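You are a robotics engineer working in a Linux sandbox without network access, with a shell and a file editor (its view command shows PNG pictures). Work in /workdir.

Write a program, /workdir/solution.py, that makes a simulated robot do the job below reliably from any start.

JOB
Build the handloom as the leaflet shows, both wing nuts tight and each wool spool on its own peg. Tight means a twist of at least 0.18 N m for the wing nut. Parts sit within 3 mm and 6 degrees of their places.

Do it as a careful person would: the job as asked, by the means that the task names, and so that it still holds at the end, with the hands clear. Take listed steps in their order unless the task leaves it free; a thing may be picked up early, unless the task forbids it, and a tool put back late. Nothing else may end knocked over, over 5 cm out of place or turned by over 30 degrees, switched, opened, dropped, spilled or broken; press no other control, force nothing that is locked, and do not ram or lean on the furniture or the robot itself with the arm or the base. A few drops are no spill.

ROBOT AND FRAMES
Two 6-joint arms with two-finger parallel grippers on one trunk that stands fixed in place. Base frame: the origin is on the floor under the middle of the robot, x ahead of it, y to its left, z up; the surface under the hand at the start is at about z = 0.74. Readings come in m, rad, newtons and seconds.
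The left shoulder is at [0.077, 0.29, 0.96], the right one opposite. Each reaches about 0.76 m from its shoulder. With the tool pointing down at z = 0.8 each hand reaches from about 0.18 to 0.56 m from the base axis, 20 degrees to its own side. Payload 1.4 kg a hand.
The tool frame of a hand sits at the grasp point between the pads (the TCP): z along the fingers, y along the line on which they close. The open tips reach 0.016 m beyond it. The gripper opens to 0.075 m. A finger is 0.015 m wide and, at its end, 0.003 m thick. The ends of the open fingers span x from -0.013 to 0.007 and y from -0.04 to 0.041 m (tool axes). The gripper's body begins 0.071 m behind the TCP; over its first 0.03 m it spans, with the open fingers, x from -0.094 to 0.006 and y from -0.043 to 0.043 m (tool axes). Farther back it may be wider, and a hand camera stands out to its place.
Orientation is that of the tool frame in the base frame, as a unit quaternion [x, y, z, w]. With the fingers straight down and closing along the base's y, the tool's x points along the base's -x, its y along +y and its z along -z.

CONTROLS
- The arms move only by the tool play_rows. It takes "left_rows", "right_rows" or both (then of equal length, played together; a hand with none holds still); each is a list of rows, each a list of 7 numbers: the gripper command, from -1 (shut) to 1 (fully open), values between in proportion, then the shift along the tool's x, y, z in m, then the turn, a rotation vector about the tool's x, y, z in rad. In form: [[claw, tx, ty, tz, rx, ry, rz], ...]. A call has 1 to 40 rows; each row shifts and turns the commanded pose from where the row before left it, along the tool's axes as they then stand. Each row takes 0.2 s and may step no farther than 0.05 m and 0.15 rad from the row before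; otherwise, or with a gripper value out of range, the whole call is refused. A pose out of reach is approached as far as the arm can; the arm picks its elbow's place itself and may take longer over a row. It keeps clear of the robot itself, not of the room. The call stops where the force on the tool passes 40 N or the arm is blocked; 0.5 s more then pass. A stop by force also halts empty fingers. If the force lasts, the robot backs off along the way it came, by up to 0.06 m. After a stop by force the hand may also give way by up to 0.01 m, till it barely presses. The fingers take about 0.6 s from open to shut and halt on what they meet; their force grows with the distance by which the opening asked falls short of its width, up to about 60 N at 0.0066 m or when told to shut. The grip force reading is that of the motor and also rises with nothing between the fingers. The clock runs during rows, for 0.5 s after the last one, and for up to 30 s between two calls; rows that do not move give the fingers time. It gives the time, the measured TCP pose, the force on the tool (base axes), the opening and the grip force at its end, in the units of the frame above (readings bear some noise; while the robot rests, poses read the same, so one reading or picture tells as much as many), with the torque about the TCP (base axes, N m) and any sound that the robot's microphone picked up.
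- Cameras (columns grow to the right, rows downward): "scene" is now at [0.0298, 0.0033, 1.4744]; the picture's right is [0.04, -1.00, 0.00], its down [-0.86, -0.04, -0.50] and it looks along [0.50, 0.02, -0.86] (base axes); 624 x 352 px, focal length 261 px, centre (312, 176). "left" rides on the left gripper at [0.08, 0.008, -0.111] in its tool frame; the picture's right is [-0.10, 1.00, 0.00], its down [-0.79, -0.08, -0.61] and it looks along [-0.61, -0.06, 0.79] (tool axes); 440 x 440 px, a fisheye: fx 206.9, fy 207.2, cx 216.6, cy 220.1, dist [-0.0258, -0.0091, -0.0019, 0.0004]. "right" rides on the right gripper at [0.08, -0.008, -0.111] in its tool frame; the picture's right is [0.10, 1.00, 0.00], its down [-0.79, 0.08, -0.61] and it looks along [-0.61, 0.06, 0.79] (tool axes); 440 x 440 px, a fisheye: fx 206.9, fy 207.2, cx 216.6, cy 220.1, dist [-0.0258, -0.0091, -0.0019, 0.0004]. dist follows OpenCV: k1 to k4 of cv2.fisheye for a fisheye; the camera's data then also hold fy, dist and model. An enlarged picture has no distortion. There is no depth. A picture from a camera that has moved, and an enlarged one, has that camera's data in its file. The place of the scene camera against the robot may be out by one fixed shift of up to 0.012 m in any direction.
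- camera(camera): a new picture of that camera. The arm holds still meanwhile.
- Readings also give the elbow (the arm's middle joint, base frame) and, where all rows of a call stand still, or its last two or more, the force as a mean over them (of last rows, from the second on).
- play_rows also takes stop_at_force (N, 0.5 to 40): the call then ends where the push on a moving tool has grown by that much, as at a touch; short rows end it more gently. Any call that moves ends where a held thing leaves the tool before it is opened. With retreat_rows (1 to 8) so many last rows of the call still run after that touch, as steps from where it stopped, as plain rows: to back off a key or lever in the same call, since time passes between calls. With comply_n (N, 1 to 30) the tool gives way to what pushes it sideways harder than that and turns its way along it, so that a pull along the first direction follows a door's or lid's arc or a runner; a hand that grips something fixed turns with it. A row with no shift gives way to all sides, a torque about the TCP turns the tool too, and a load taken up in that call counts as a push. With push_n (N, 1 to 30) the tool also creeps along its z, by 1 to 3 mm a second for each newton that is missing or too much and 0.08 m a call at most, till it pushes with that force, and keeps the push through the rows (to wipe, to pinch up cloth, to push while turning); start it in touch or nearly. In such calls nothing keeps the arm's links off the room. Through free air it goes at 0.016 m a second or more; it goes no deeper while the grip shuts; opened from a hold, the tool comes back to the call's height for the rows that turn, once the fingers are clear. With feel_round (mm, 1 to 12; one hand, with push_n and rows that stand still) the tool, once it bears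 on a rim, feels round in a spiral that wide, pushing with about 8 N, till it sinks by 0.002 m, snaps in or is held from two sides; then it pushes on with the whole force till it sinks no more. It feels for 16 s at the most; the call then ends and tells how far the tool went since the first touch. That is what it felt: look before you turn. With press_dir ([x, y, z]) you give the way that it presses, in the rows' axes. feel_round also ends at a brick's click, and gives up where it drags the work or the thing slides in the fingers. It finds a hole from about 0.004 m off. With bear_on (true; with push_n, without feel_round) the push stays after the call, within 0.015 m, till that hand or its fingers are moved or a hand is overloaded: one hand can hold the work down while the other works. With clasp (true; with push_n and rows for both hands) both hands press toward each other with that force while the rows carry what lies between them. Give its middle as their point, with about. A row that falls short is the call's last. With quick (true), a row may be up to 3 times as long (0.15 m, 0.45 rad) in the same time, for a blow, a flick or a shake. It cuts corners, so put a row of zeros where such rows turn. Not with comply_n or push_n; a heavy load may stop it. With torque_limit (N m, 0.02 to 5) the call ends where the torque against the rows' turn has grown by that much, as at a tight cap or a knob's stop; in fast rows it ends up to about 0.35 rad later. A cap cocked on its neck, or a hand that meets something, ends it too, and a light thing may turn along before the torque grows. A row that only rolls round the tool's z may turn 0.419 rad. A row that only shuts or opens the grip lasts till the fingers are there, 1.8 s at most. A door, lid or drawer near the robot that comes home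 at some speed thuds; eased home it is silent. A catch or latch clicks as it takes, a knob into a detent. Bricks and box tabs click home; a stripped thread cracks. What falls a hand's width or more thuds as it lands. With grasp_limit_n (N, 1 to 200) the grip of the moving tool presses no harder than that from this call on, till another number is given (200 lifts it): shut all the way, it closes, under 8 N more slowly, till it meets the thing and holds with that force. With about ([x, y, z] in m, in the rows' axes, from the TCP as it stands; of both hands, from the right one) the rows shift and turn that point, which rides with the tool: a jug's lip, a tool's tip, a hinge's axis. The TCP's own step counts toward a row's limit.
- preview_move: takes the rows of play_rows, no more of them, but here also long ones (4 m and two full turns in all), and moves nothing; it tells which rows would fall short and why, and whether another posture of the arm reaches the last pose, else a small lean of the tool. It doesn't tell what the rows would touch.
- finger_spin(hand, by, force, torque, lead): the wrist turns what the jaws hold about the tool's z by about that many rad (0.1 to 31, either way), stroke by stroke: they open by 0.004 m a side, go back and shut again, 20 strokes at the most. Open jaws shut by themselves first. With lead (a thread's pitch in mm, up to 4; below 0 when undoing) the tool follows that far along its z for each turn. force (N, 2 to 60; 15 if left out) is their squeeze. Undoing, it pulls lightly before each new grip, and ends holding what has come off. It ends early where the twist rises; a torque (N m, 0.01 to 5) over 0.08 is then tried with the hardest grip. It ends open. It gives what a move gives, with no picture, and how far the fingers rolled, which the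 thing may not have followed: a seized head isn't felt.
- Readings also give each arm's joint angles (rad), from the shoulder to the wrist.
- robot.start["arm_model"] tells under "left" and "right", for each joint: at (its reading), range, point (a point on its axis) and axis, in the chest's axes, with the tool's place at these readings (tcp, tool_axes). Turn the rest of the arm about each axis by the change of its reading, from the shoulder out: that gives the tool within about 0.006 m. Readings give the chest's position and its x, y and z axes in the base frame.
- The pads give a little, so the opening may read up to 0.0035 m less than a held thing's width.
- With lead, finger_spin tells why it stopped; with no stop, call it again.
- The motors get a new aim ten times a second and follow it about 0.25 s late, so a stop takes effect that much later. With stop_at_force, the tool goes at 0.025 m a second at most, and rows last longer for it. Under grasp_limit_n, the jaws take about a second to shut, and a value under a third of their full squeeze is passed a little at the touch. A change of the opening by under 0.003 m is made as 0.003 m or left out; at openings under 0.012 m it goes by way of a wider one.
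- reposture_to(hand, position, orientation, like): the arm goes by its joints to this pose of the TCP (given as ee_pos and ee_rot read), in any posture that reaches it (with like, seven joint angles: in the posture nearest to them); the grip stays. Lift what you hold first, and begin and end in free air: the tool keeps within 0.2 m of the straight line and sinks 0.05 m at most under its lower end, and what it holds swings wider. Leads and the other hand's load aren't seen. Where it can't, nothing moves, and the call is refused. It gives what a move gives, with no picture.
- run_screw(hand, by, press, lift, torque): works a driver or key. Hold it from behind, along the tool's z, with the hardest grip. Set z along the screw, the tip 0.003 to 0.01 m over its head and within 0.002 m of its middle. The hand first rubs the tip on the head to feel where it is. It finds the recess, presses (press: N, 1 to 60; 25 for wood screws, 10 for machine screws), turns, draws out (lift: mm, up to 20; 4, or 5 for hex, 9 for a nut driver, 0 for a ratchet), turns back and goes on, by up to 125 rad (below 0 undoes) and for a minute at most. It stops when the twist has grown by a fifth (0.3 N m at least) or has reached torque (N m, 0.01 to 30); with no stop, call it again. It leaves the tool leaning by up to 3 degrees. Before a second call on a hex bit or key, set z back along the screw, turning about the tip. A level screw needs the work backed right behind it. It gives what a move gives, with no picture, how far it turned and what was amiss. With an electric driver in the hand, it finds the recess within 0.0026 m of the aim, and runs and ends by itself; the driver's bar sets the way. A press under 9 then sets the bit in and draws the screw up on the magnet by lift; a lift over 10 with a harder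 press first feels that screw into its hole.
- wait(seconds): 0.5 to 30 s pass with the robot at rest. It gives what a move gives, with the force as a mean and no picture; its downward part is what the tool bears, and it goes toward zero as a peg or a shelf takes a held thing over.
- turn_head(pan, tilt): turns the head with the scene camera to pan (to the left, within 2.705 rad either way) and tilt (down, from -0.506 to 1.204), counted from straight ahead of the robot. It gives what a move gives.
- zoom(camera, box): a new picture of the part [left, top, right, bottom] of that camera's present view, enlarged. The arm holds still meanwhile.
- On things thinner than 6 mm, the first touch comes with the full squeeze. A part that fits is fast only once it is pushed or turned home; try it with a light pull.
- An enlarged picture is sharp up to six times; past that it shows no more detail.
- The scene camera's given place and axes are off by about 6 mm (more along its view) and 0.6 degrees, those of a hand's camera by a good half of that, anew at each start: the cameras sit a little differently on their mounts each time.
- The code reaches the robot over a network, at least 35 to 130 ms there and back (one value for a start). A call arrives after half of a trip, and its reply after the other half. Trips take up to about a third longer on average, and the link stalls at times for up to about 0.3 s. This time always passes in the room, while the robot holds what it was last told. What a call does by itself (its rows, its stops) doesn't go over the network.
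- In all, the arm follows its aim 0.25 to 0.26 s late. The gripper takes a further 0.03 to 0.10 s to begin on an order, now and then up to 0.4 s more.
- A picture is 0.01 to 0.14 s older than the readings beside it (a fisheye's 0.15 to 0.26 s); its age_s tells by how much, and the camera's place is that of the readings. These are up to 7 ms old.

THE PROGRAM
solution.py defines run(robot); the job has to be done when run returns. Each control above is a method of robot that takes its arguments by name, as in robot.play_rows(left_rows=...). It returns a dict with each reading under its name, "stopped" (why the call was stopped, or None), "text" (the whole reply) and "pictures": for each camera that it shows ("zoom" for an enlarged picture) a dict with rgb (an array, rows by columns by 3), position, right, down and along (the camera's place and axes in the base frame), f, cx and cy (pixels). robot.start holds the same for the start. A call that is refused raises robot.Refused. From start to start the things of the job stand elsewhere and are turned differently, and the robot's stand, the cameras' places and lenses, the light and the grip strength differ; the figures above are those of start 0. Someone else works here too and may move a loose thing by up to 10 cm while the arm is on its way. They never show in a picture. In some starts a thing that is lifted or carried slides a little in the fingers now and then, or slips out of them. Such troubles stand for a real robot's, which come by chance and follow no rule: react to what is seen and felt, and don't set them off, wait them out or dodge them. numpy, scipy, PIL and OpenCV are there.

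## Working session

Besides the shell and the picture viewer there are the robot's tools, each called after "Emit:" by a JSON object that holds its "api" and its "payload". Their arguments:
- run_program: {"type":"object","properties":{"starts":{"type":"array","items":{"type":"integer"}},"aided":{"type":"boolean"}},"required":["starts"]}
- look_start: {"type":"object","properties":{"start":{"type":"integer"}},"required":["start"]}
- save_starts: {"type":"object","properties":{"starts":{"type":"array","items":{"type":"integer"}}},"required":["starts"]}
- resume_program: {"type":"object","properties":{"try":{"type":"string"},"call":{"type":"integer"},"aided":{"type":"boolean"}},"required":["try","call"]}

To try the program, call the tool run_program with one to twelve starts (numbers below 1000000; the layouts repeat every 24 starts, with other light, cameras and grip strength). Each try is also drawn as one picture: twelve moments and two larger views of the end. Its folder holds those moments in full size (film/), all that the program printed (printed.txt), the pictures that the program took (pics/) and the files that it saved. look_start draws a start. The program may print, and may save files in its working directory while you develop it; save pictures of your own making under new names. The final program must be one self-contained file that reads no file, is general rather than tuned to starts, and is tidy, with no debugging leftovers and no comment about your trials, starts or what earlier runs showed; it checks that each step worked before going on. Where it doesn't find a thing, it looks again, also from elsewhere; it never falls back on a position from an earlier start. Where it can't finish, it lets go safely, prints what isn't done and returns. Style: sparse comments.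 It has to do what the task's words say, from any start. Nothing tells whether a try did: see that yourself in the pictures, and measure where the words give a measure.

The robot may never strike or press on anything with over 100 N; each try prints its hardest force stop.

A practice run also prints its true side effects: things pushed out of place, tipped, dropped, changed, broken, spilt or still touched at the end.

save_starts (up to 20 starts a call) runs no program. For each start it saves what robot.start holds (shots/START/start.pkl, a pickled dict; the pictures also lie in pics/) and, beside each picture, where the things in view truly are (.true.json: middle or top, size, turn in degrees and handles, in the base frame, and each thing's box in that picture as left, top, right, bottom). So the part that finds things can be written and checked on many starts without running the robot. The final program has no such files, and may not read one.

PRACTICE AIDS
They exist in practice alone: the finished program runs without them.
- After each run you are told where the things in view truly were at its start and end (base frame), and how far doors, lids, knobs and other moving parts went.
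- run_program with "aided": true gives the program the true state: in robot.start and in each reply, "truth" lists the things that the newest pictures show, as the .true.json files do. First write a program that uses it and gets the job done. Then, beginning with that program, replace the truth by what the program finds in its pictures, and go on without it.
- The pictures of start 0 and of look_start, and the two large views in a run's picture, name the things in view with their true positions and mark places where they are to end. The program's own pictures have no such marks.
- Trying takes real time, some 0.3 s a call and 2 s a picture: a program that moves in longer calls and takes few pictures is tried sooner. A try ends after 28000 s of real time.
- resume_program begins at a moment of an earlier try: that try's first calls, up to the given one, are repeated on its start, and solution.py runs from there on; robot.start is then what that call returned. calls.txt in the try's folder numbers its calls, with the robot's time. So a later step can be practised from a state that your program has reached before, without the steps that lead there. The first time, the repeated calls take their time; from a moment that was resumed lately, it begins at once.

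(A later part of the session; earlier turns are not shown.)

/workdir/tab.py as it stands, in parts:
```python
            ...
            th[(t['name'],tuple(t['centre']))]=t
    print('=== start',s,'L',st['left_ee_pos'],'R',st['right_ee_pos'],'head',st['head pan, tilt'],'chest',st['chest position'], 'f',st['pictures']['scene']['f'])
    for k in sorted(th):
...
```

View /workdir/v/a.png

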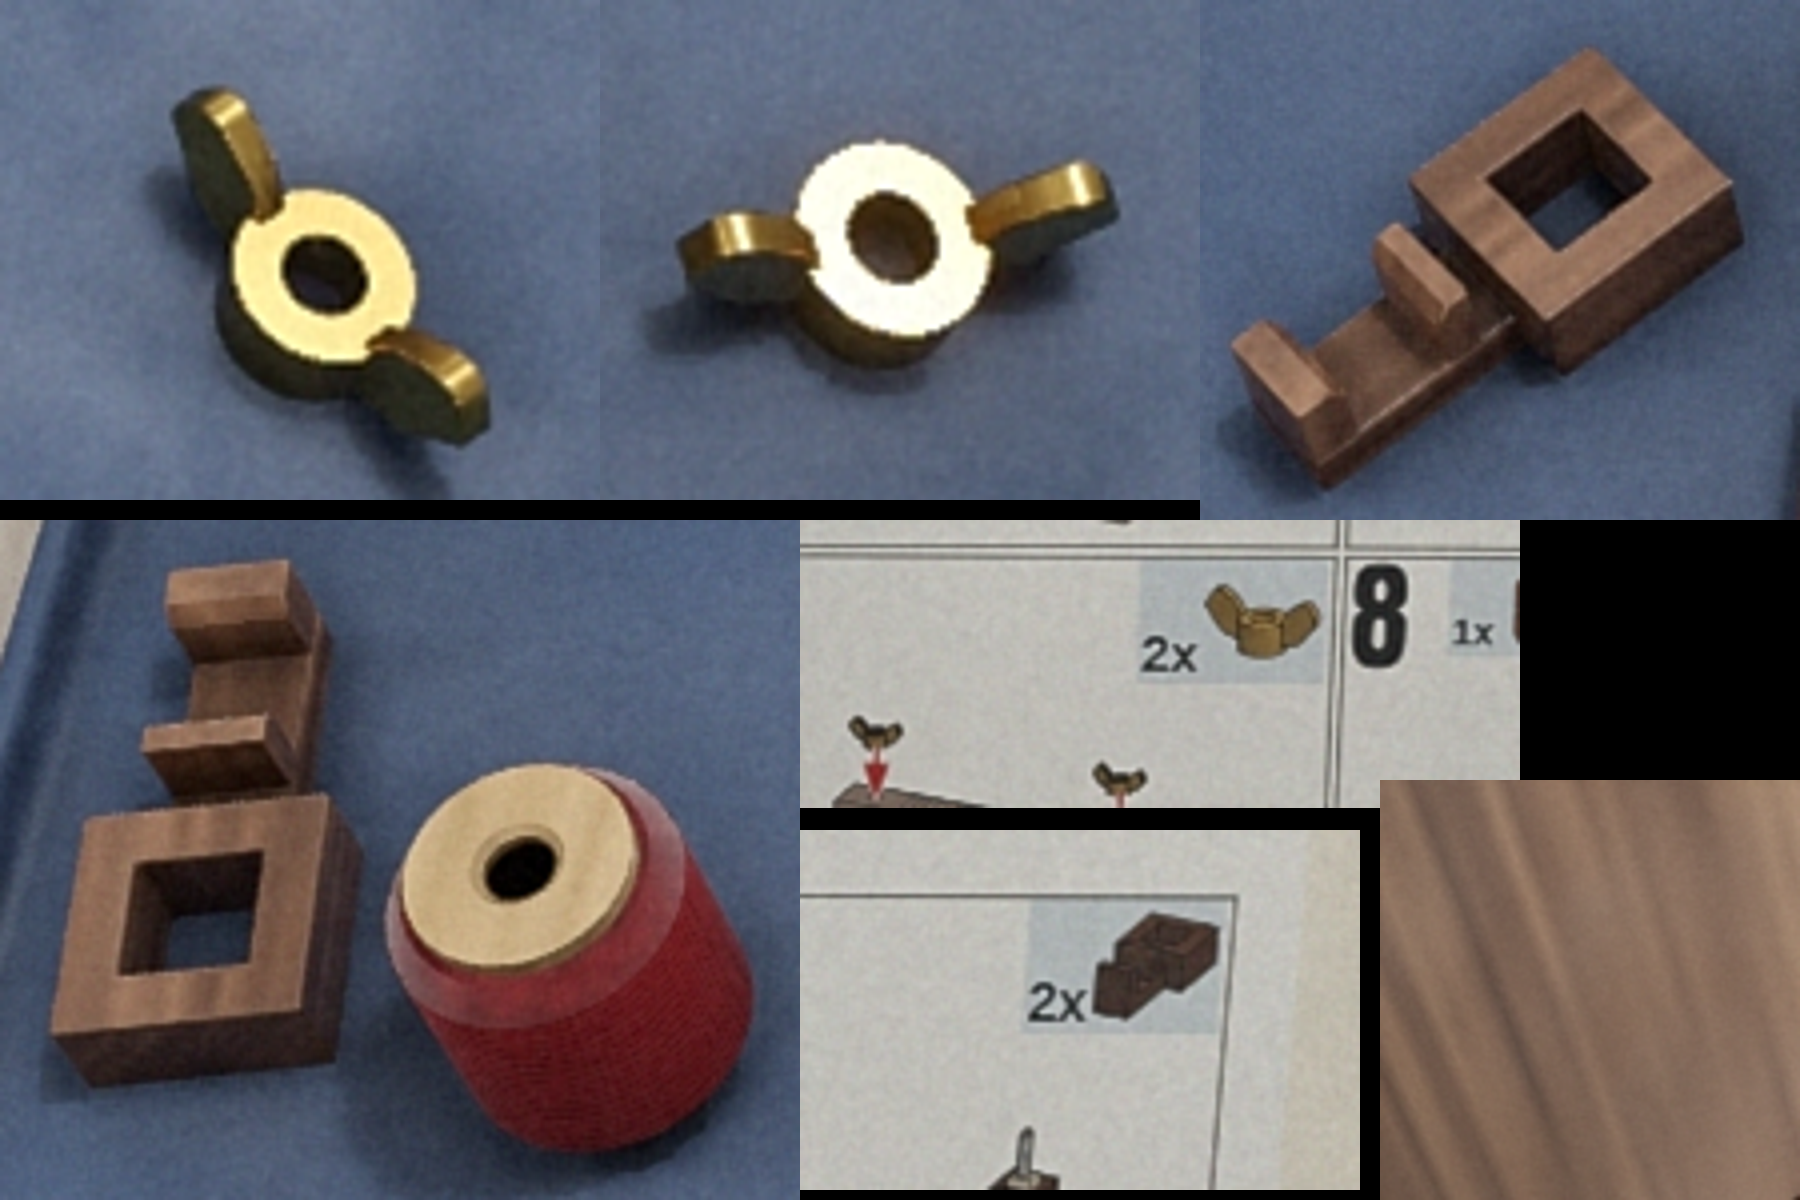

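```bash
mkdir -p /workdir/src; cd /workdir; cat > src/a_geom.py <<'E'
import itertools

import cv2
import numpy as np
from scipy.spatial import ConvexHull
from scipy.spatial.transform import Rotation

MM = 1e-3
DEG = np.pi / 180
EX, EY, EZ = np.eye(3)


# ---------------------------------------------------------------- poses

def rot(v):
    a = np.sqrt(v[0] * v[0] + v[1] * v[1] + v[2] * v[2])
    if a < 1e-12:
        return np.eye(3)
    K = np.array([[0, -v[2], v[1]], [v[2], 0, -v[0]], [-v[1], v[0], 0]]) / a
    return np.eye(3) + np.sin(a) * K + (1 - np.cos(a)) * K @ K


def rotvec(R):
    v = np.array([R[2, 1] - R[1, 2], R[0, 2] - R[2, 0], R[1, 0] - R[0, 1]]) / 2
    s, c = np.linalg.norm(v), (np.trace(R) - 1) / 2
    if c < -0.9:
        return Rotation.from_matrix(R).as_rotvec()
    return v * np.arctan2(s, c) / s if s > 1e-12 else v


def pose(p=(0, 0, 0), R=None, yaw=0.0):
    T = np.eye(4)
    T[:3, :3] = rot(EZ * yaw) if R is None else R
    T[:3, 3] = p
    return T


def inv(T):
    return pose(-T[:3, :3].T @ T[:3, 3], T[:3, :3].T)


def apply(T, P):
    return np.asarray(P) @ T[:3, :3].T + T[:3, 3]


def moved(T, d):
    """T shifted by d[:3] and turned about its own origin by d[3:], in world axes."""
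    return pose(T[:3, 3] + d[:3], rot(d[3:]) @ T[:3, :3])


def between(A, B):
    return np.r_[B[:3, 3] - A[:3, 3], rotvec(B[:3, :3] @ A[:3, :3].T)]


def raised(T, dz):
    return pose(T[:3, 3] + EZ * dz, T[:3, :3])


def yaw_of(T):
    return np.arctan2(T[1, 0], T[0, 0])


def tilt_of(T):
    return np.arccos(np.clip(T[2, 2], -1, 1))


def wrap(a, period=2 * np.pi):
    return (a + period / 2) % period - period / 2


def norm(v):
    return float(np.linalg.norm(v))


# ---------------------------------------------------------------- shapes (sizes in mm)

def box(x0, x1, y0, y1, z0, z1):
    return np.array(list(itertools.product((x0, x1), (y0, y1), (z0, z1))), float)


def square(side, z0, z1):
    return box(-side / 2, side / 2, -side / 2, side / 2, z0, z1)


def lathe(profile, x=0.0, y=0.0, n=24):
    a = np.arange(n) * 2 * np.pi / n
    return np.vstack([np.c_[x + r * np.cos(a), y + r * np.sin(a), np.full(n, z)] for r, z in profile])


def pierced(x0, x1, y0, y1, z0, z1, hx, hys, side):
    """A slab with square holes in a row along y, as boxes."""
    h = side / 2
    cuts = [y0] + [y + s for y in hys for s in (-h, h)] + [y1]
    return ([box(x0, hx - h, y0, y1, z0, z1), box(hx + h, x1, y0, y1, z0, z1)]
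            + [box(hx - h, hx + h, a, b, z0, z1) for a, b in zip(cuts[::2], cuts[1::2])])


class Shape:
    """A union of convex solids, with points along the edges that a camera can see."""

    def __init__(self, solids, rims=(), step=1.5, hidden=()):
        planes, edges = [], []
        for k, pts in enumerate(list(solids) + list(hidden)):
            hull = ConvexHull(pts * MM)
            eq = hull.equations
            planes.append(eq[np.unique(eq.round(5) + 0.0, axis=0, return_index=True)[1]])
            for i, near in enumerate(hull.neighbors if k < len(solids) else ()):
                for j in near:
                    if j > i and eq[i, :3] @ eq[j, :3] < 0.9999:
                        a, b = hull.points[np.intersect1d(hull.simplices[i], hull.simplices[j])]
                        edges.append((a, b, eq[i, :3], eq[j, :3]))
        for x, y, z, r, up in rims:
            ring = lathe([(r, z)], x, y) * MM
            edges += [(a, b, up * EZ, up * EZ) for a, b in zip(ring, np.roll(ring, 1, 0))]
        self.planes = np.vstack(planes)
        self.first = np.cumsum([0] + [len(p) for p in planes[:-1]])
        self.corners = np.vstack(list(solids) + list(hidden)) * MM
        self.middle = (self.corners.min(0) + self.corners.max(0)) / 2
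        self.half = self.corners.max(0) - self.middle
        self.radius = np.linalg.norm(self.corners - self.middle, axis=1).max()
        rows = []
        for a, b, n1, n2 in edges:
            n = max(1, round(norm(b - a) / (step * MM)))
            rows += [np.r_[a + (b - a) * (i + 0.5) / n, (b - a) / n, n1, n2] for i in range(n)]
        P, T, N1, N2 = np.split(np.array(rows).reshape(-1, 12), 4, axis=1)
        cos = (N1 * N2).sum(1)
        rim = cos > 0.9999
        side1, side2, beyond = (self.distance(P + d * 2e-4) < 0 for d in (N1 - N2, N2 - N1, N1 + N2))
        keep = rim | ~(side1 | side2 | beyond)
        self.P, self.T, self.N1, self.N2 = P[keep], T[keep], N1[keep], N2[keep]
        self.rim, self.sharp = rim[keep], cos[keep] < 0.6
        self.rank = np.arange(len(self.P)) * 0.6180339887 % 1

    def distance(self, P):
        """A lower bound on the distance of points (in the shape's frame) from it."""
        d = P @ self.planes[:, :3].T + self.planes[:, 3]
        return np.maximum.reduceat(d, self.first, axis=1).min(1)

    def hides(self, eye, P):
        d = P - eye
        t = np.clip(d @ (self.middle - eye) / (d * d).sum(1), 0, 1)
        near = np.flatnonzero(np.linalg.norm(eye + t[:, None] * d - self.middle, axis=1) < self.radius)
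        out = np.zeros(len(P), bool)
        if len(near):
            rate = d[near] @ self.planes[:, :3].T
            t = -(self.planes[:, :3] @ eye + self.planes[:, 3]) / np.where(abs(rate) < 1e-12, 1e-12, rate)
            enter = np.maximum.reduceat(np.where(rate < 0, t, 0), self.first, axis=1)
            leave = np.minimum.reduceat(np.where(rate >= 0, t, 1), self.first, axis=1)
            out[near] = (enter < leave).any(1)
        return out
E
cat > src/b_vision.py <<'E'


# ---------------------------------------------------------------- pictures and model fitting

class Node:
    """A frame in the world model; it may carry a shape and ride on another node."""

    def __init__(self, name, T, shape=None, parent=None):
        self.name, self.shape, self.parent = name, shape, parent
        self.T = T

    @property
    def T(self):
        return self.local if self.parent is None else self.parent.T @ self.local

    @T.setter
    def T(self, T):
        self.local = T if self.parent is None else inv(self.parent.T) @ T

    def ride(self, parent):
        T = self.T
        self.parent = parent
        self.T = T

    def chain(self):
        return [self] + (self.parent.chain() if self.parent else [])

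    @property
    def p(self):
        return self.T[:3, 3]


def camera_pose(pic):
    axes = np.c_[pic["right"], pic["down"], pic["along"]]
    return pose(pic["position"], Rotation.from_matrix(axes).as_matrix())


class View:
    """A picture, taken from the node `eye`."""

    def __init__(self, pic, eye):
        self.eye = eye
        self.rgb = np.asarray(pic["rgb"], np.float32)
        self.f = np.array([pic["f"], pic.get("fy", pic["f"])])
        self.c = np.array([pic["cx"], pic["cy"]]) - 0.5
        self.dist = pic.get("dist")
        self.size = np.array(self.rgb.shape[1::-1])
        self.maps = {}

    def project(self, P):
        C = apply(inv(self.eye.T), P)
        if self.dist is None:
            return C[..., :2] / np.maximum(C[..., 2:], 1e-3) * self.f + self.c
        r = np.linalg.norm(C[..., :2], axis=-1, keepdims=True) + 1e-12
        a = np.arctan2(r, C[..., 2:])
        a2 = np.minimum(a, 1.3) ** 2
        return C[..., :2] / r * a * np.polyval(np.r_[self.dist[::-1], 1], a2) * self.f + self.c

    def slope(self, P):
        """Pixels and their derivative by the points' places."""
        uv = self.project(P)
        return uv, np.stack([self.project(P + e * 1e-5) - uv for e in np.eye(3)], -1) * 1e5

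    def ray(self, uv):
        xy = (np.asarray(uv, float) - self.c) / self.f
        if self.dist is not None:
            r = np.linalg.norm(xy, axis=-1, keepdims=True) + 1e-12
            a = r
            for _ in range(6):
                a = r / np.polyval(np.r_[self.dist[::-1], 1], a * a)
            xy = xy / r * np.tan(a)
        return np.concatenate([xy, np.ones_like(xy[..., :1])], -1) @ self.eye.T[:3, :3].T

    def on_level(self, uv, z):
        d = self.ray(uv)
        return self.eye.p + d * (z - self.eye.p[2]) / d[..., 2:]

    def inside(self, uv, margin=4):
        ok = ((uv > margin) & (uv < self.size - 1 - margin)).all(-1)
        if self.dist is not None:
            ok &= np.linalg.norm(uv - self.size / 2, axis=-1) < self.size[0] / 2 - 6 - margin
        return ok

    def sample(self, uv, image=None):
        uv = np.asarray(uv, np.float32)
        flat = uv.reshape(-1, 2)
        grid = np.resize(flat, ((len(flat) + 999) // 1000, 1000, 2))
        out = cv2.remap(self.rgb if image is None else image, grid, None, cv2.INTER_LINEAR,
                        borderMode=cv2.BORDER_REPLICATE)
        return out.reshape(grid.shape[0] * 1000, -1)[:len(flat)].reshape(uv.shape[:-1] + (-1,))

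    def edge_map(self, slack):
        """Edge strength for eight directions, spread over `slack` pixels."""
        if slack not in self.maps:
            img = cv2.GaussianBlur(self.rgb, (0, 0), 0.9)
            level = img.mean(2) + 40
            gx, gy = (cv2.Sobel(img, cv2.CV_32F, a, 1 - a) / 8 for a in (1, 0))
            disc = cv2.getStructuringElement(cv2.MORPH_ELLIPSE, (2 * slack + 1,) * 2)
            layers = []
            for a in np.arange(8) * np.pi / 8:
                c, s = np.float32(np.cos(a)), np.float32(np.sin(a))
                g = np.linalg.norm(gx * c + gy * s, axis=2) - 1.5 * np.linalg.norm(gy * c - gx * s, axis=2)
                g = np.tanh(np.maximum(g / level - 0.015, 0) / 0.08)
                layers.append(cv2.GaussianBlur(cv2.dilate(g, disc), (0, 0), 0.5 * slack + 0.5))
            self.maps[slack] = np.array(layers)
        return self.maps[slack]


def outline(view, nodes, blockers=(), spacing=4.0):
    """The visible edge points of nodes: per node, local points, tangents and weights."""
    out = []
    eye = view.eye.p
    for node in nodes:
        s, T = node.shape, node.T
        sight = apply(inv(T), eye) - s.P
        sight /= np.linalg.norm(sight, axis=1, keepdims=True)
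        f1, f2 = (sight * s.N1).sum(1), (sight * s.N2).sum(1)
        contour = f1 * f2 < 0
        i = np.flatnonzero(contour | ((s.sharp | s.rim) & (np.minimum(f1, f2) > 0.05)))
        uv = view.project(apply(T, s.P[i]))
        length = np.linalg.norm(view.project(apply(T, s.P[i] + s.T[i])) - uv, axis=1)
        i = i[view.inside(uv) & (s.rank[i] < length / spacing)]
        P = apply(T, s.P[i] + 3e-4 * (s.N1[i] + s.N2[i] + sight[i]))
        for other in {node, *blockers}:
            if len(i):
                back = inv(other.T)
                seen = ~other.shape.hides(apply(back, eye), apply(back, P))
                i, P = i[seen], P[seen]
        if len(i):
            out.append((node, s.P[i], s.T[i], np.where(contour[i] | s.rim[i], 1.0, 0.5)))
    return out


def image_edges(view, P, T):
    uv, J = view.slope(P)
    t = np.einsum("nij,nj->ni", J, T)
    t /= np.linalg.norm(t, axis=1, keepdims=True) + 1e-12
    return uv, J, t, t[:, ::-1] * [-1, 1]


def nearest_edge(view, uv, t, n, reach):
    """Offset along n, in pixels, of the best edge within reach, and how clear it is."""
    s = np.arange(-int(reach) - 3, int(reach) + 4)
    at = uv[:, None, None] + s[:, None, None] * n[:, None, None] + np.array([-1.5, 0, 1.5])[:, None] * t[:, None, None]
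    line = view.sample(at).mean(2)
    g = np.linalg.norm(line[:, 2:] - line[:, :-2], axis=2) / 2
    lo, mid, hi = g[:, :-2], g[:, 1:-1], g[:, 2:]
    clear = np.tanh(np.maximum(mid / (line[:, 2:-2].mean(2) + 40) - 0.015, 0) / 0.1)
    at = s[2:-2] + 0.5 * (hi - lo) / np.maximum(2 * mid - lo - hi, 1e-6)
    merit = ((mid >= lo) & (mid > hi)) * clear * np.exp(-0.5 * np.minimum(abs(at) / (0.7 * reach), 9) ** 2)
    pick = np.arange(len(uv)), merit.argmax(1)
    found = merit[pick] > 0.03
    return np.where(found, at[pick], 0), found * clear[pick]


def spread(xy, z, tilt, yaw):
    """Standard deviations of a pose: mm and degrees."""
    return np.array([xy * MM, xy * MM, z * MM, tilt * DEG, tilt * DEG, yaw * DEG])


def fit(views, nodes, free, blockers=(), reaches=(5, 3, 2, 1.5), trust=None):
    """Move the `free` nodes (node: deviations, or a 6 x k basis) till the nodes' edges lie on the pictures'.

    Gives, for each node, the number of its visible edge points and the share of them that match.
    """
    order = sorted(free, key=lambda n: len(n.chain()))
    basis = [np.diag(free[n]) if np.ndim(free[n]) == 1 else free[n] for n in order]
    ends = np.cumsum([0] + [b.shape[1] for b in basis])
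    x = np.zeros(ends[-1])
    match = {}
    for turn, reach in enumerate(reaches):
        if turn in (0, 2):
            seen = [(v, *o) for v in views for o in outline(v, nodes, blockers)]
        if not seen:
            break
        rows, gaps, weights, owners = [], [], [], []
        for view, node, P, T, w in seen:
            P = apply(node.T, P)
            uv, J, t, n = image_edges(view, P, T @ node.T[:3, :3].T)
            gap, clear = nearest_edge(view, uv, t, n, reach)
            g = np.einsum("ni,nij->nj", n, J)
            A = np.zeros((len(P), len(x)))
            for k, other in enumerate(order):
                sign = (other in node.chain()) - (other in view.eye.chain())
                if sign:
                    A[:, ends[k]:ends[k + 1]] = sign * np.c_[g, np.cross(P - other.p, g)] @ basis[k]
            floor = (trust or {}).get(node, 0.15 * MM) * np.linalg.norm(g, axis=1)
            rows.append(A)
            gaps.append(gap)
            weights.append(w * clear / (0.4 ** 2 + floor ** 2) / 3)
            owners.append((node, w, clear, np.maximum(1.2, 2.5 * floor)))
        A, gap, w = np.vstack(rows), np.concatenate(gaps), np.concatenate(weights)
        dx = np.zeros_like(x)
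        for scale in (reach, reach, 0.6 * reach, 0.4 * reach, 0.4 * reach):
            ww = w / (1 + ((gap - A @ dx) / scale) ** 2) ** 2
            dx = np.linalg.solve(A.T @ (A * ww[:, None]) + np.eye(len(x)), A.T @ (ww * gap) - x)
        x += dx
        for k, node in enumerate(order):
            node.T = moved(node.T, basis[k] @ dx[ends[k]:ends[k + 1]])
        sums = {}
        left = np.split(abs(gap - A @ dx), np.cumsum([len(g) for g in gaps])[:-1])
        for (node, w, clear, near), r in zip(owners, left):
            sums[node] = sums.get(node, 0) + np.array([w.sum(), w[(r < near) & (clear > 0.15)].sum()])
        match = {node: (a, b / a) for node, (a, b) in sums.items()}
    return match


def sweep(view, nodes, mover, steps, blockers=(), slack=2, about=None, most=350):
    """Try the steps (n x 6) on `mover`, about a point; score how well the nodes' edges meet the picture's."""
    seen = outline(view, nodes, blockers)
    if not seen:
        return np.zeros(len(steps))
    P = np.vstack([apply(node.T, P) for node, P, _, _ in seen])
    T = np.vstack([T @ node.T[:3, :3].T for node, _, T, _ in seen])
    w = np.concatenate([o[3] for o in seen])
    pick = np.unique(np.linspace(0, len(P) - 1, most).astype(int))
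    P, T, w = P[pick], T[pick], w[pick]
    uv, J, _, n = image_edges(view, P, T)
    arm = P - (mover.p if about is None else about)
    J = np.concatenate([J, np.cross(arm[:, None], J)], 2) * (-1 if mover in view.eye.chain() else 1)
    at = np.rint(uv + (steps @ J.reshape(-1, 6).T).reshape(len(steps), -1, 2)).astype(int).clip(0, view.size - 1)
    layer = np.rint(np.arctan2(n[:, 1], n[:, 0]) * 8 / np.pi).astype(int) % 8
    return view.edge_map(slack)[layer, at[..., 1], at[..., 0]] @ w / w.sum()


def grid(*axes):
    return np.stack(np.meshgrid(*axes, indexing="ij"), -1).reshape(-1, len(axes))


def span(half, step):
    n = int(round(half / step))
    return np.arange(-n, n + 1) * step
E
cat > src/a2_parts.py <<'E'


# ---------------------------------------------------------------- the kit
# Each part's frame has z up and x away from the robot, as it stands in the finished loom.

TABLE, FLOOR = 0.74, 0.746
D = dict(base_h=24, sock_x=40, sock_y=100, sock=16.5, peg_x=-47, peg_y0=33, peg_y1=99, peg_r=4,
         tenon=15.5, tenon_h=20, collar_h=34, mid=20, mid_h=104, top=15, top_h=168, stud_r=4,
         low_hole=22.4, top_hole=5, br_x=15, br_h=16, br_hole=16.5, br_w=8, br_floor=6, br_p0=21, br_p1=26,
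         br_p2=44, br_p3=50, br_c=3, sp_r=17.7, sp_r2=14.5, sp_f=13.5, sp_z=42, sp_z2=48, sp_hole=4.2,
         nut_r=8.5, nut_h=10, nut_hole=4, w_c=13.5, w_z=12, w_a=9.5, w_b=5.5, w_ang=52, w_t=1.5,
         hx0=30, hx1=150, hy=-200, hw=22, hh=27, rim_x=170, rim_y=365, rim_z=9, rim_r=5,
         bat_x0=28, bat_x1=140, bat_y=75, bat_w=5, bat_h=14, sad_x=70, sad_y=-319, sad_w=15, sad_l=5, sad_h=16)


def make_shapes(D):
    d = type("D", (), D)
    S = {}
    pegs = [-d.peg_y1, -d.peg_y0, d.peg_y0, d.peg_y1]
    S["base"] = Shape(pierced(-75, 75, -135, 135, 0, d.base_h, d.sock_x, (-d.sock_y, d.sock_y), d.sock)
                      + [lathe([(d.peg_r, d.base_h), (d.peg_r, 54.5), (d.peg_r - 1.5, 56)], d.peg_x, y) for y in pegs])
    S["post"] = Shape([square(d.tenon, 0, d.tenon_h), square(26, d.tenon_h, d.collar_h), square(d.mid, d.collar_h, d.mid_h),
                       square(d.top, d.mid_h, d.top_h), lathe([(d.stud_r, d.top_h), (d.stud_r, 197), (3, 198)])])
    S["lower beam"] = Shape(pierced(-17, 17, -125, 125, 0, 22, 0, (-d.sock_y, d.sock_y), d.low_hole))
    S["top beam"] = Shape([box(-17, 17, -125, 125, 0, 16)], [(0, y, 16, d.top_hole, 1) for y in (-d.sock_y, d.sock_y)])
    prongs = [np.vstack([box(-a, -b, -d.br_w, d.br_w, d.br_floor, 21 - d.br_c), box(-a, -b - (a - b) / 2 * -1, -d.br_w, d.br_w, d.br_floor, 21)])
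              for a, b in ((d.br_p0, d.br_p1), (d.br_p3, d.br_p2))]
    S["bracket"] = Shape(pierced(-d.br_x, d.br_x, -16, 16, 0, d.br_h, 0, (0,), d.br_hole)
                         + [box(-d.br_p3, -d.br_x, -d.br_w, d.br_w, 0, d.br_floor)] + prongs, step=1)
    S["rod"] = Shape([lathe([(6, -125), (7, -124), (7, 124), (6, 125)])[:, [1, 2, 0]]])
    S["spool"] = Shape([lathe([(d.sp_r2, 50 - d.sp_z2), (d.sp_r, 50 - d.sp_z), (d.sp_r, d.sp_z), (d.sp_r2, d.sp_z2)], n=32),
                        lathe([(d.sp_f, 0), (d.sp_f, 50)], n=32)], [(0, 0, 50, d.sp_hole, 1)], step=1)
    a = np.arange(16) * np.pi / 8
    oval = np.c_[d.w_a * np.cos(a), d.w_b * np.sin(a)] @ rot(EZ * d.w_ang * DEG)[:2, :2].T + [d.w_c, d.w_z]
    wing = np.vstack([np.c_[oval[:, 0], np.full(16, y), oval[:, 1]] for y in (-d.w_t, d.w_t)])
    S["nut"] = Shape([lathe([(d.nut_r, 0), (d.nut_r, d.nut_h)]), wing, wing * [-1, 1, 1]], [(0, 0, d.nut_h, d.nut_hole, 1)], step=1)
    bar = lambda h: lathe([(d.rim_r, -h), (d.rim_r, h)], n=16)
    S["tray"] = Shape([box(d.hx0, d.hx1, d.hy - d.hw, d.hy + d.hw, 6, d.hh)]
                      + [box(d.bat_x0, d.bat_x1, y - d.bat_w, y + d.bat_w, 6, d.bat_h) for y in (-d.bat_y, d.bat_y)]
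                      + [box(x - d.sad_l, x + d.sad_l, d.sad_y - d.sad_w, d.sad_y + d.sad_w, 6, d.sad_h) for x in (-d.sad_x, d.sad_x)], step=2)
    S["rim"] = Shape([bar(335)[:, [0, 2, 1]] + [x, 0, d.rim_z] for x in (-d.rim_x, d.rim_x)]
                     + [bar(140)[:, [2, 0, 1]] + [0, y, d.rim_z] for y in (-d.rim_y, d.rim_y)], step=5)
    return S
E
cat > dev.py <<'E'
import glob, json, pickle, sys, time
for _f in ('a_geom','a2_parts','b_vision'):
    exec(compile(open(f'/workdir/src/{_f}.py').read(),f'/workdir/src/{_f}.py','exec'))
from PIL import Image
np.set_printoptions(precision=2,suppress=True,linewidth=170)
def load(path):
    j=json.load(open(path[:-4]+'.json')); j={k:(np.array(v) if isinstance(v,list) else v) for k,v in j.items()}
    j['rgb']=np.array(Image.open(path).convert('RGB')); return j
def draw(view,nodes,blockers=(),scale=2,spacing=3):
    im=cv2.resize(view.rgb.astype(np.uint8),None,fx=scale,fy=scale,interpolation=cv2.INTER_CUBIC)
    for node,P,T,w in outline(view,nodes,blockers,spacing):
        uv=(view.project(apply(node.T,P))+0.5)*scale-0.5
        for (u,v),k in zip(uv,w): cv2.circle(im,(int(round(u*16)),int(round(v*16))),14,(0,255,0) if k==1 else (255,0,255),-1,cv2.LINE_AA,4)
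    return im
def save(name,ims,cols=2):
    h=max(i.shape[0] for i in ims);w=max(i.shape[1] for i in ims);rows=(len(ims)+cols-1)//cols
    M=np.zeros((h*rows,w*cols,3),np.uint8)
    for k,i in enumerate(ims): M[(k//cols)*h:(k//cols)*h+i.shape[0],(k%cols)*w:(k%cols)*w+i.shape[1]]=i
    Image.fromarray(M).save('/workdir/v/'+name+'.png')
def world0(S):
    tray=Node('tray',pose((0.405,0.01,0.74)),S['tray'])
    N=[tray,Node('rim',tray.T,S['rim'],tray),Node('base',pose((0.33,0.01,0.746)),S['base']),
       Node('post0',pose((0.454,-0.19,0.747)),S['post']),Node('post1',pose((0.526,-0.19,0.747)),S['post']),
       Node('low',pose((0.528,0.01,0.754)),S['lower beam']),Node('top',pose((0.458,0.01,0.754)),S['top beam']),
       Node('rod',pose((0.405,-0.309,0.761),yaw=np.pi/2),S['rod'])]
    for x,y,a in ((0.488,0.186,-136),(0.446,0.342,96)):
        N.append(Node('br',pose((x,y,0.746),yaw=(a+90)*DEG)@pose((0.017,0,0)),S['bracket']))
    for x,y in ((0.417,0.285),(0.287,0.35),(0.527,0.345),(0.316,0.278)): N.append(Node('sp',pose((x,y,0.746)),S['spool']))
    for x,y,a in ((0.269,-0.184,97),(0.337,-0.199,-147)): N.append(Node('nut',pose((x,y,0.746),yaw=a*DEG),S['nut']))
    return N
E
cat > /tmp/t1.py <<'E'
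from dev import *
t=time.time();S=make_shapes(D);print(time.time()-t,{k:len(s.P) for k,s in S.items()})
N=world0(S)
pics=[load(f'runs/004_start0/pics/{n:03d}_zoom.png') for n in range(12,19)]
eye=Node('eye',camera_pose(pics[0]))
V=[View(p,eye) for p in pics]
steps=grid([0],[0],[0],*[span(1.5*DEG,0.2*DEG)]*3)
t=time.time();sc=sweep(V[0],N[2:8],eye,steps,N);print(time.time()-t,steps[sc.argmax()]/DEG,sc.max(),np.median(sc))
eye.T=moved(eye.T,steps[sc.argmax()])
T0=camera_pose(pics[0])
t=time.time();m=fit(V[:1],N[2:8],{eye:spread(8,8,1,1)},N);print(time.time()-t)
m=fit(V[1:],N[2:8],{eye:spread(8,8,1,1)},N)
print(between(T0,eye.T)*[1e3,1e3,1e3,57,57,57],{k.name:np.round(v,2) for k,v in m.items()})
save('a',[draw(v,N,N,1.5) for v in V[1:]])
E
PYTHONPATH=. python3 /tmp/t1.py
```

```text
Traceback (most recent call last):
  File "/tmp/t1.py", line 1, in <module>
    from dev import *
  File "/workdir/dev.py", line 3, in <module>
    exec(compile(open(f'/workdir/src/{_f}.py').read(),f'/workdir/src/{_f}.py','exec'))
    ~~~~^^^^^^^^^^^^^^^^^^^^^^^^^^^^^^^^^^^^^^^^^^^^^^^^^^^^^^^^^^^^^^^^^^^^^^^^^^^^^^
  File "/workdir/src/a_geom.py", line 3, in <module>
    import cv2
ModuleNotFoundError: No module named 'cv2'
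```

View /workdir/v/a.png

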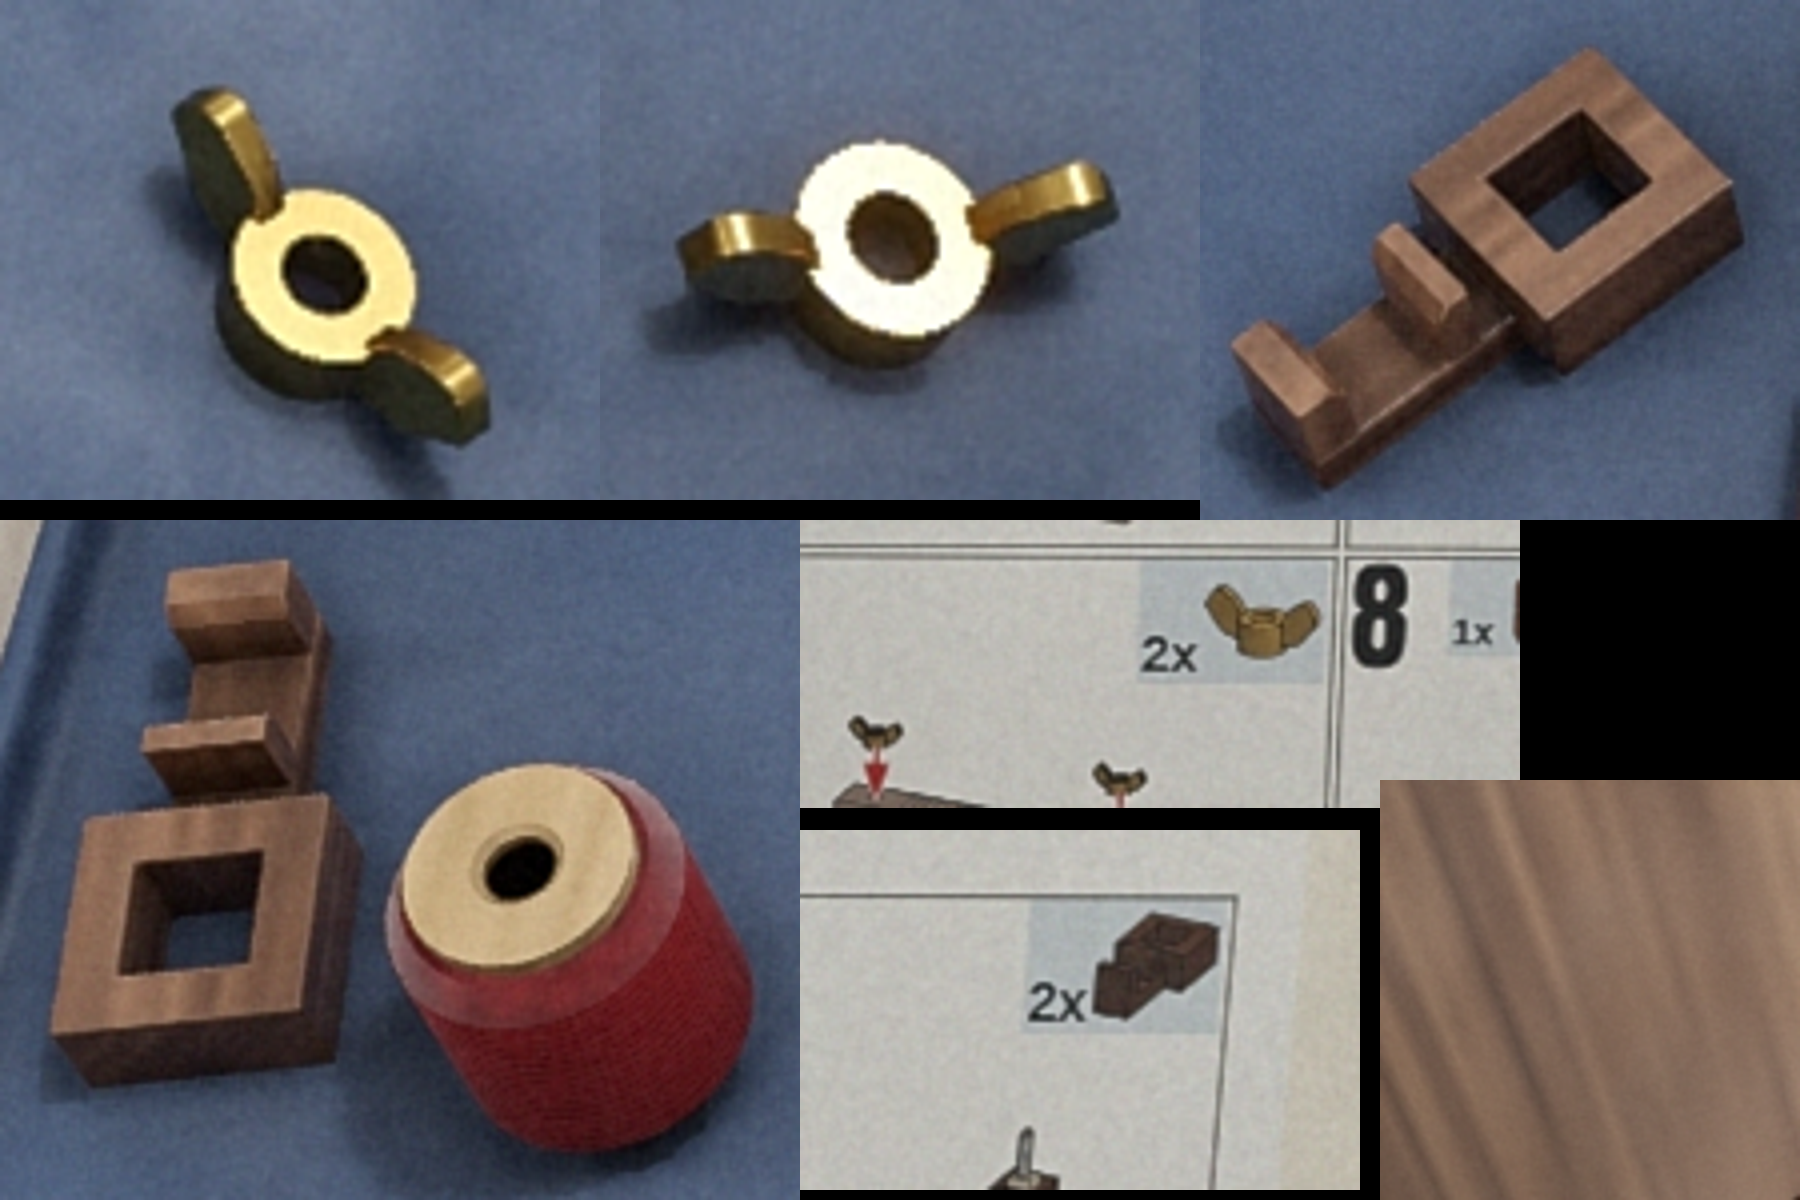

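```bash
cd /workdir; echo $PYTHONPATH; cat > py <<'E'
#!/bin/bash
cd /workdir; PYTHONPATH=/workdir:$PYTHONPATH OMP_NUM_THREADS=1 OPENBLAS_NUM_THREADS=1 exec python3 "$@"
E
chmod +x py; ./py /tmp/t1.py
```

```text
0.4765462875366211 {'base': 3568, 'post': 1244, 'lower beam': 1060, 'top beam': 852, 'bracket': 778, 'rod': 4104, 'spool': 2264, 'nut': 586, 'tray': 1088, 'rim': 6208}
0.22955632209777832 [0.  0.  0.  1.  0.2 0. ] 0.8699815978742457 0.44933792436640285
0.04978680610656738
[-6.93  9.28 -2.24  0.46 -0.27 -0.34] {'base': array([887.5 ,   0.97]), 'top': array([654.5 ,   0.99]), 'low': array([567.,   1.]), 'post0': array([186.5 ,   0.55]), 'post1': array([147.5 ,   0.59]), 'rod': array([209.,   1.])}
```

View /workdir/v/a.png

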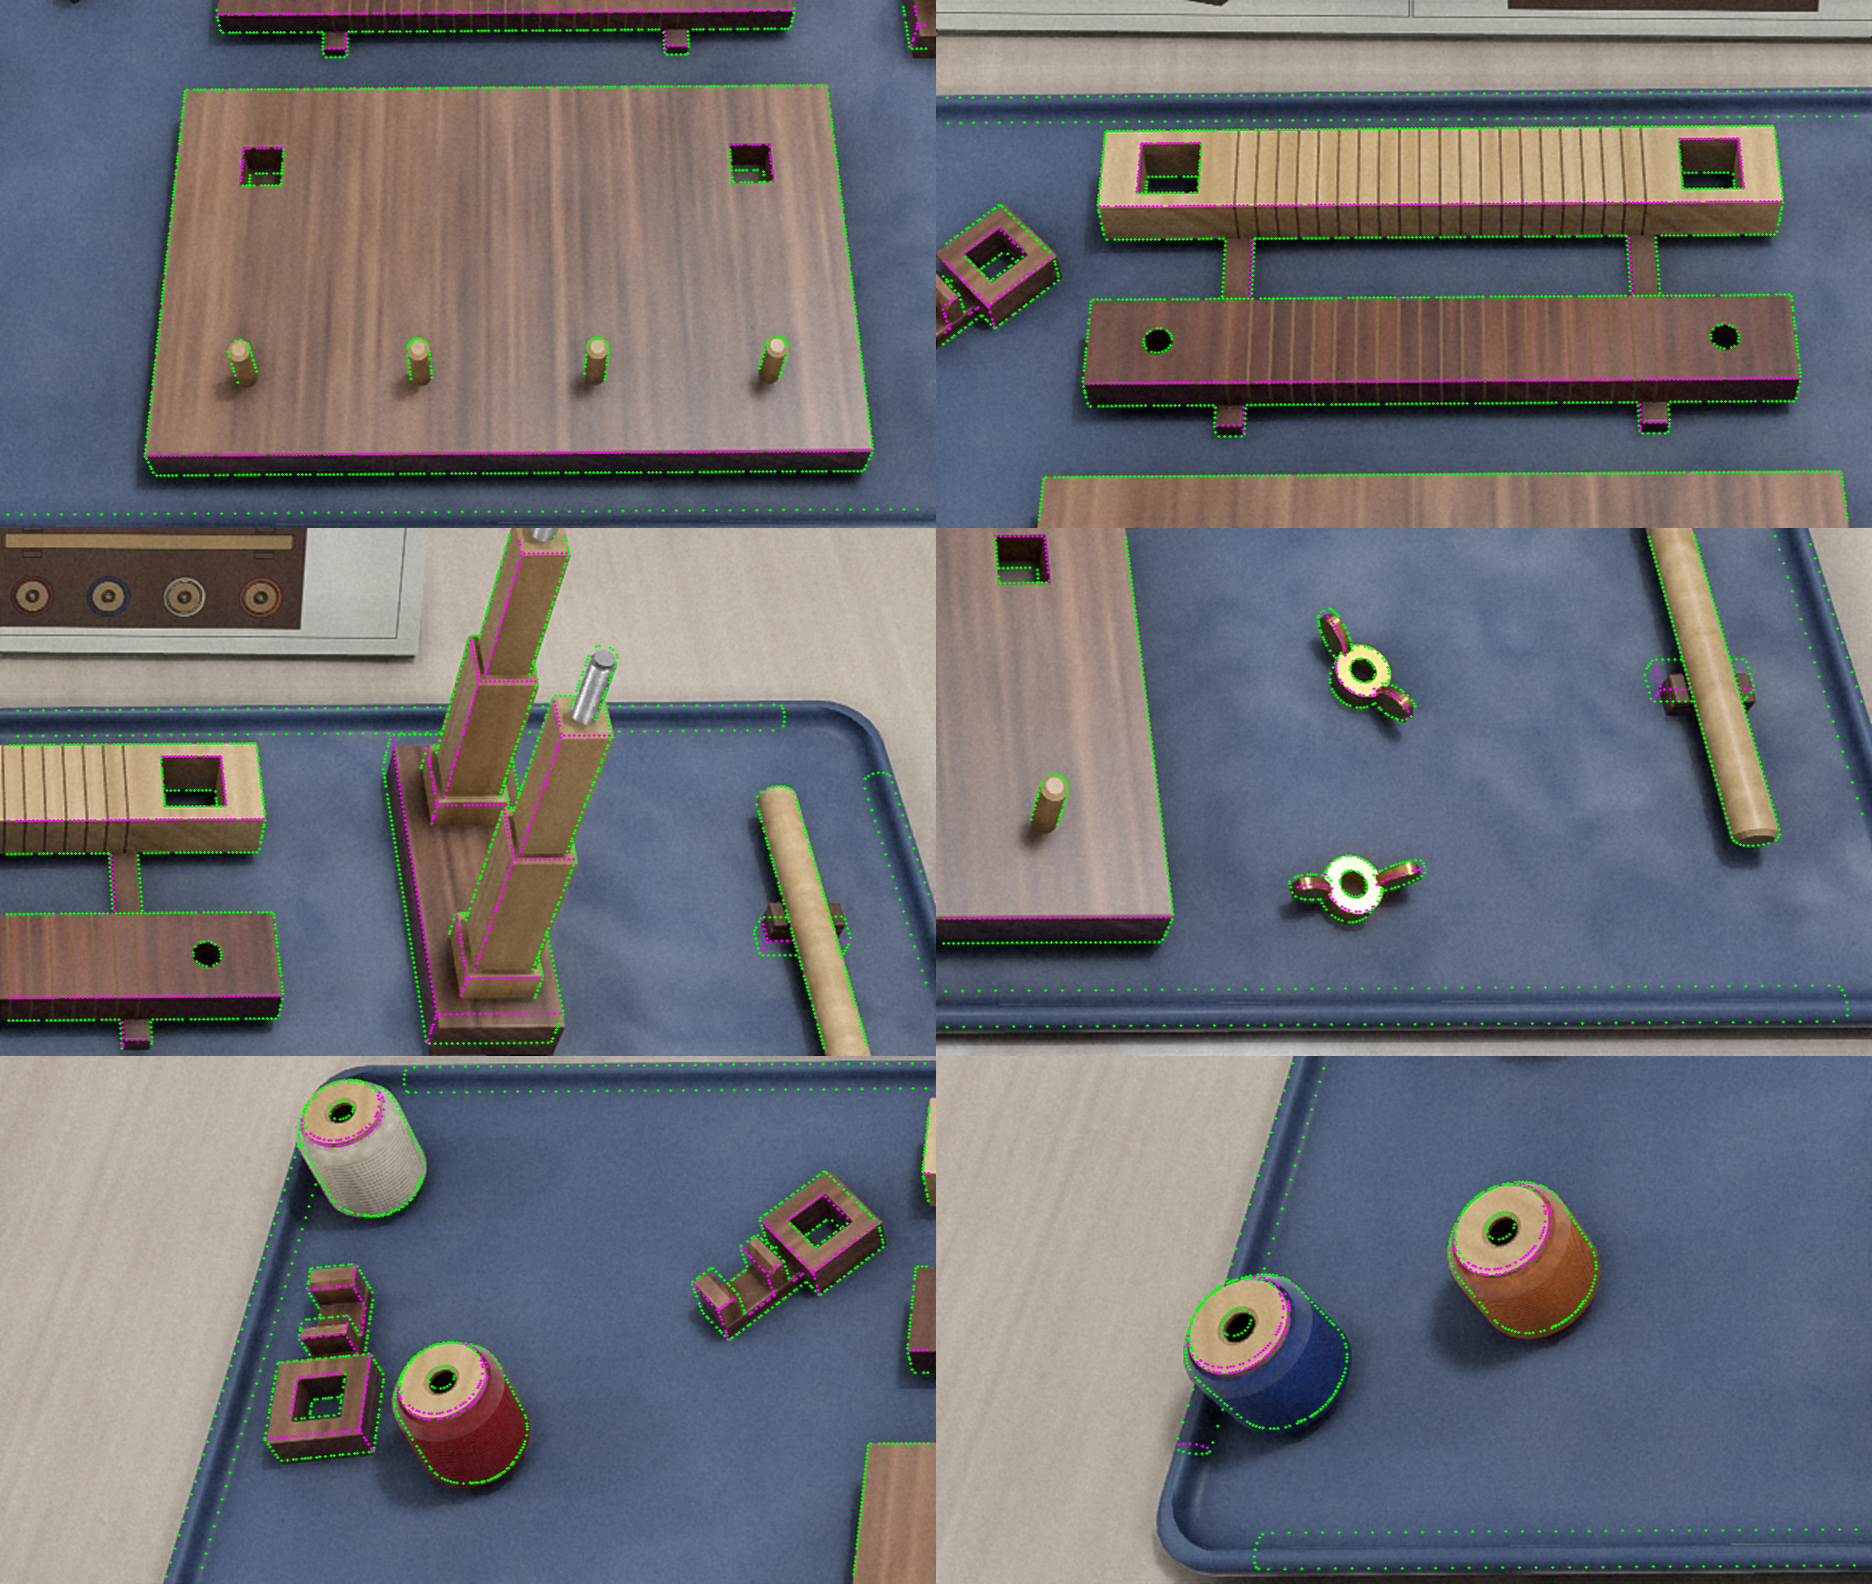

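```bash
cd /workdir; sed -i 's/hx0=30, hx1=150, hy=-200, hw=22/hx0=25, hx1=145, hy=-200.5, hw=22/; s/sad_x=70, sad_y=-319, sad_w=15/sad_x=78, sad_y=-319, sad_w=14/' src/a2_parts.py
cat > /tmp/t2.py <<'E'
from dev import *
S=make_shapes(D);N=world0(S)
L=pickle.load(open('runs/007_start0/log.pkl','rb'))
out=[];ims=[]
for t,r in L:
    if t[0]!='fish':continue
    h=t[1];pic=r['pictures'][h]
    T0=camera_pose(pic);eye=Node('eye',T0);v=View(pic,eye)
    steps=grid([0],[0],[0],*[span(8*DEG,1*DEG)]*3)
    use=[n for n in N if n.name not in('nut',)]
    sc=sweep(v,use,eye,steps,N);eye.T=moved(eye.T,steps[sc.argmax()])
    m=fit([v],use,{eye:spread(15,15,3,3)},N,reaches=(6,4,3,2,2,1.5))
    m=fit([v],use,{eye:spread(15,15,3,3)},N,reaches=(2,1.5))
    Tt=pose(r[h+'_ee_pos'],Rotation.from_quat(r[h+'_ee_rot']).as_matrix())
    Ttrue=eye.T@inv(T0)@Tt
    tot=sum(a for a,b in m.values());q=sum(a*b for a,b in m.values())/tot
    d=between(Tt,Ttrue)
    print(h,'%.2f %.2f %d %.2f'%(sc.max(),np.median(sc),tot,q),d[:3]*1e3,d[3:]/DEG,'tool',Tt[:3,:3].T@d[3:]/DEG,np.array(r[h+'_joint angles'])[[0,1,3,4,5,6]])
    out.append((h,r,T0,eye.T,Tt,t))
    if len(out)%8==1: ims.append(draw(v,use,N,1.4))
pickle.dump(out,open('/tmp/cal.pkl','wb'));save('a',ims,3)
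E
./py /tmp/t2.py
```

```text
Traceback (most recent call last):
  File "/tmp/t2.py", line 14, in <module>
    Tt=pose(r[h+'_ee_pos'],Rotation.from_quat(r[h+'_ee_rot']).as_matrix())
            ~^^^^^^^^^^^^^
KeyError: 'right_ee_pos'
```

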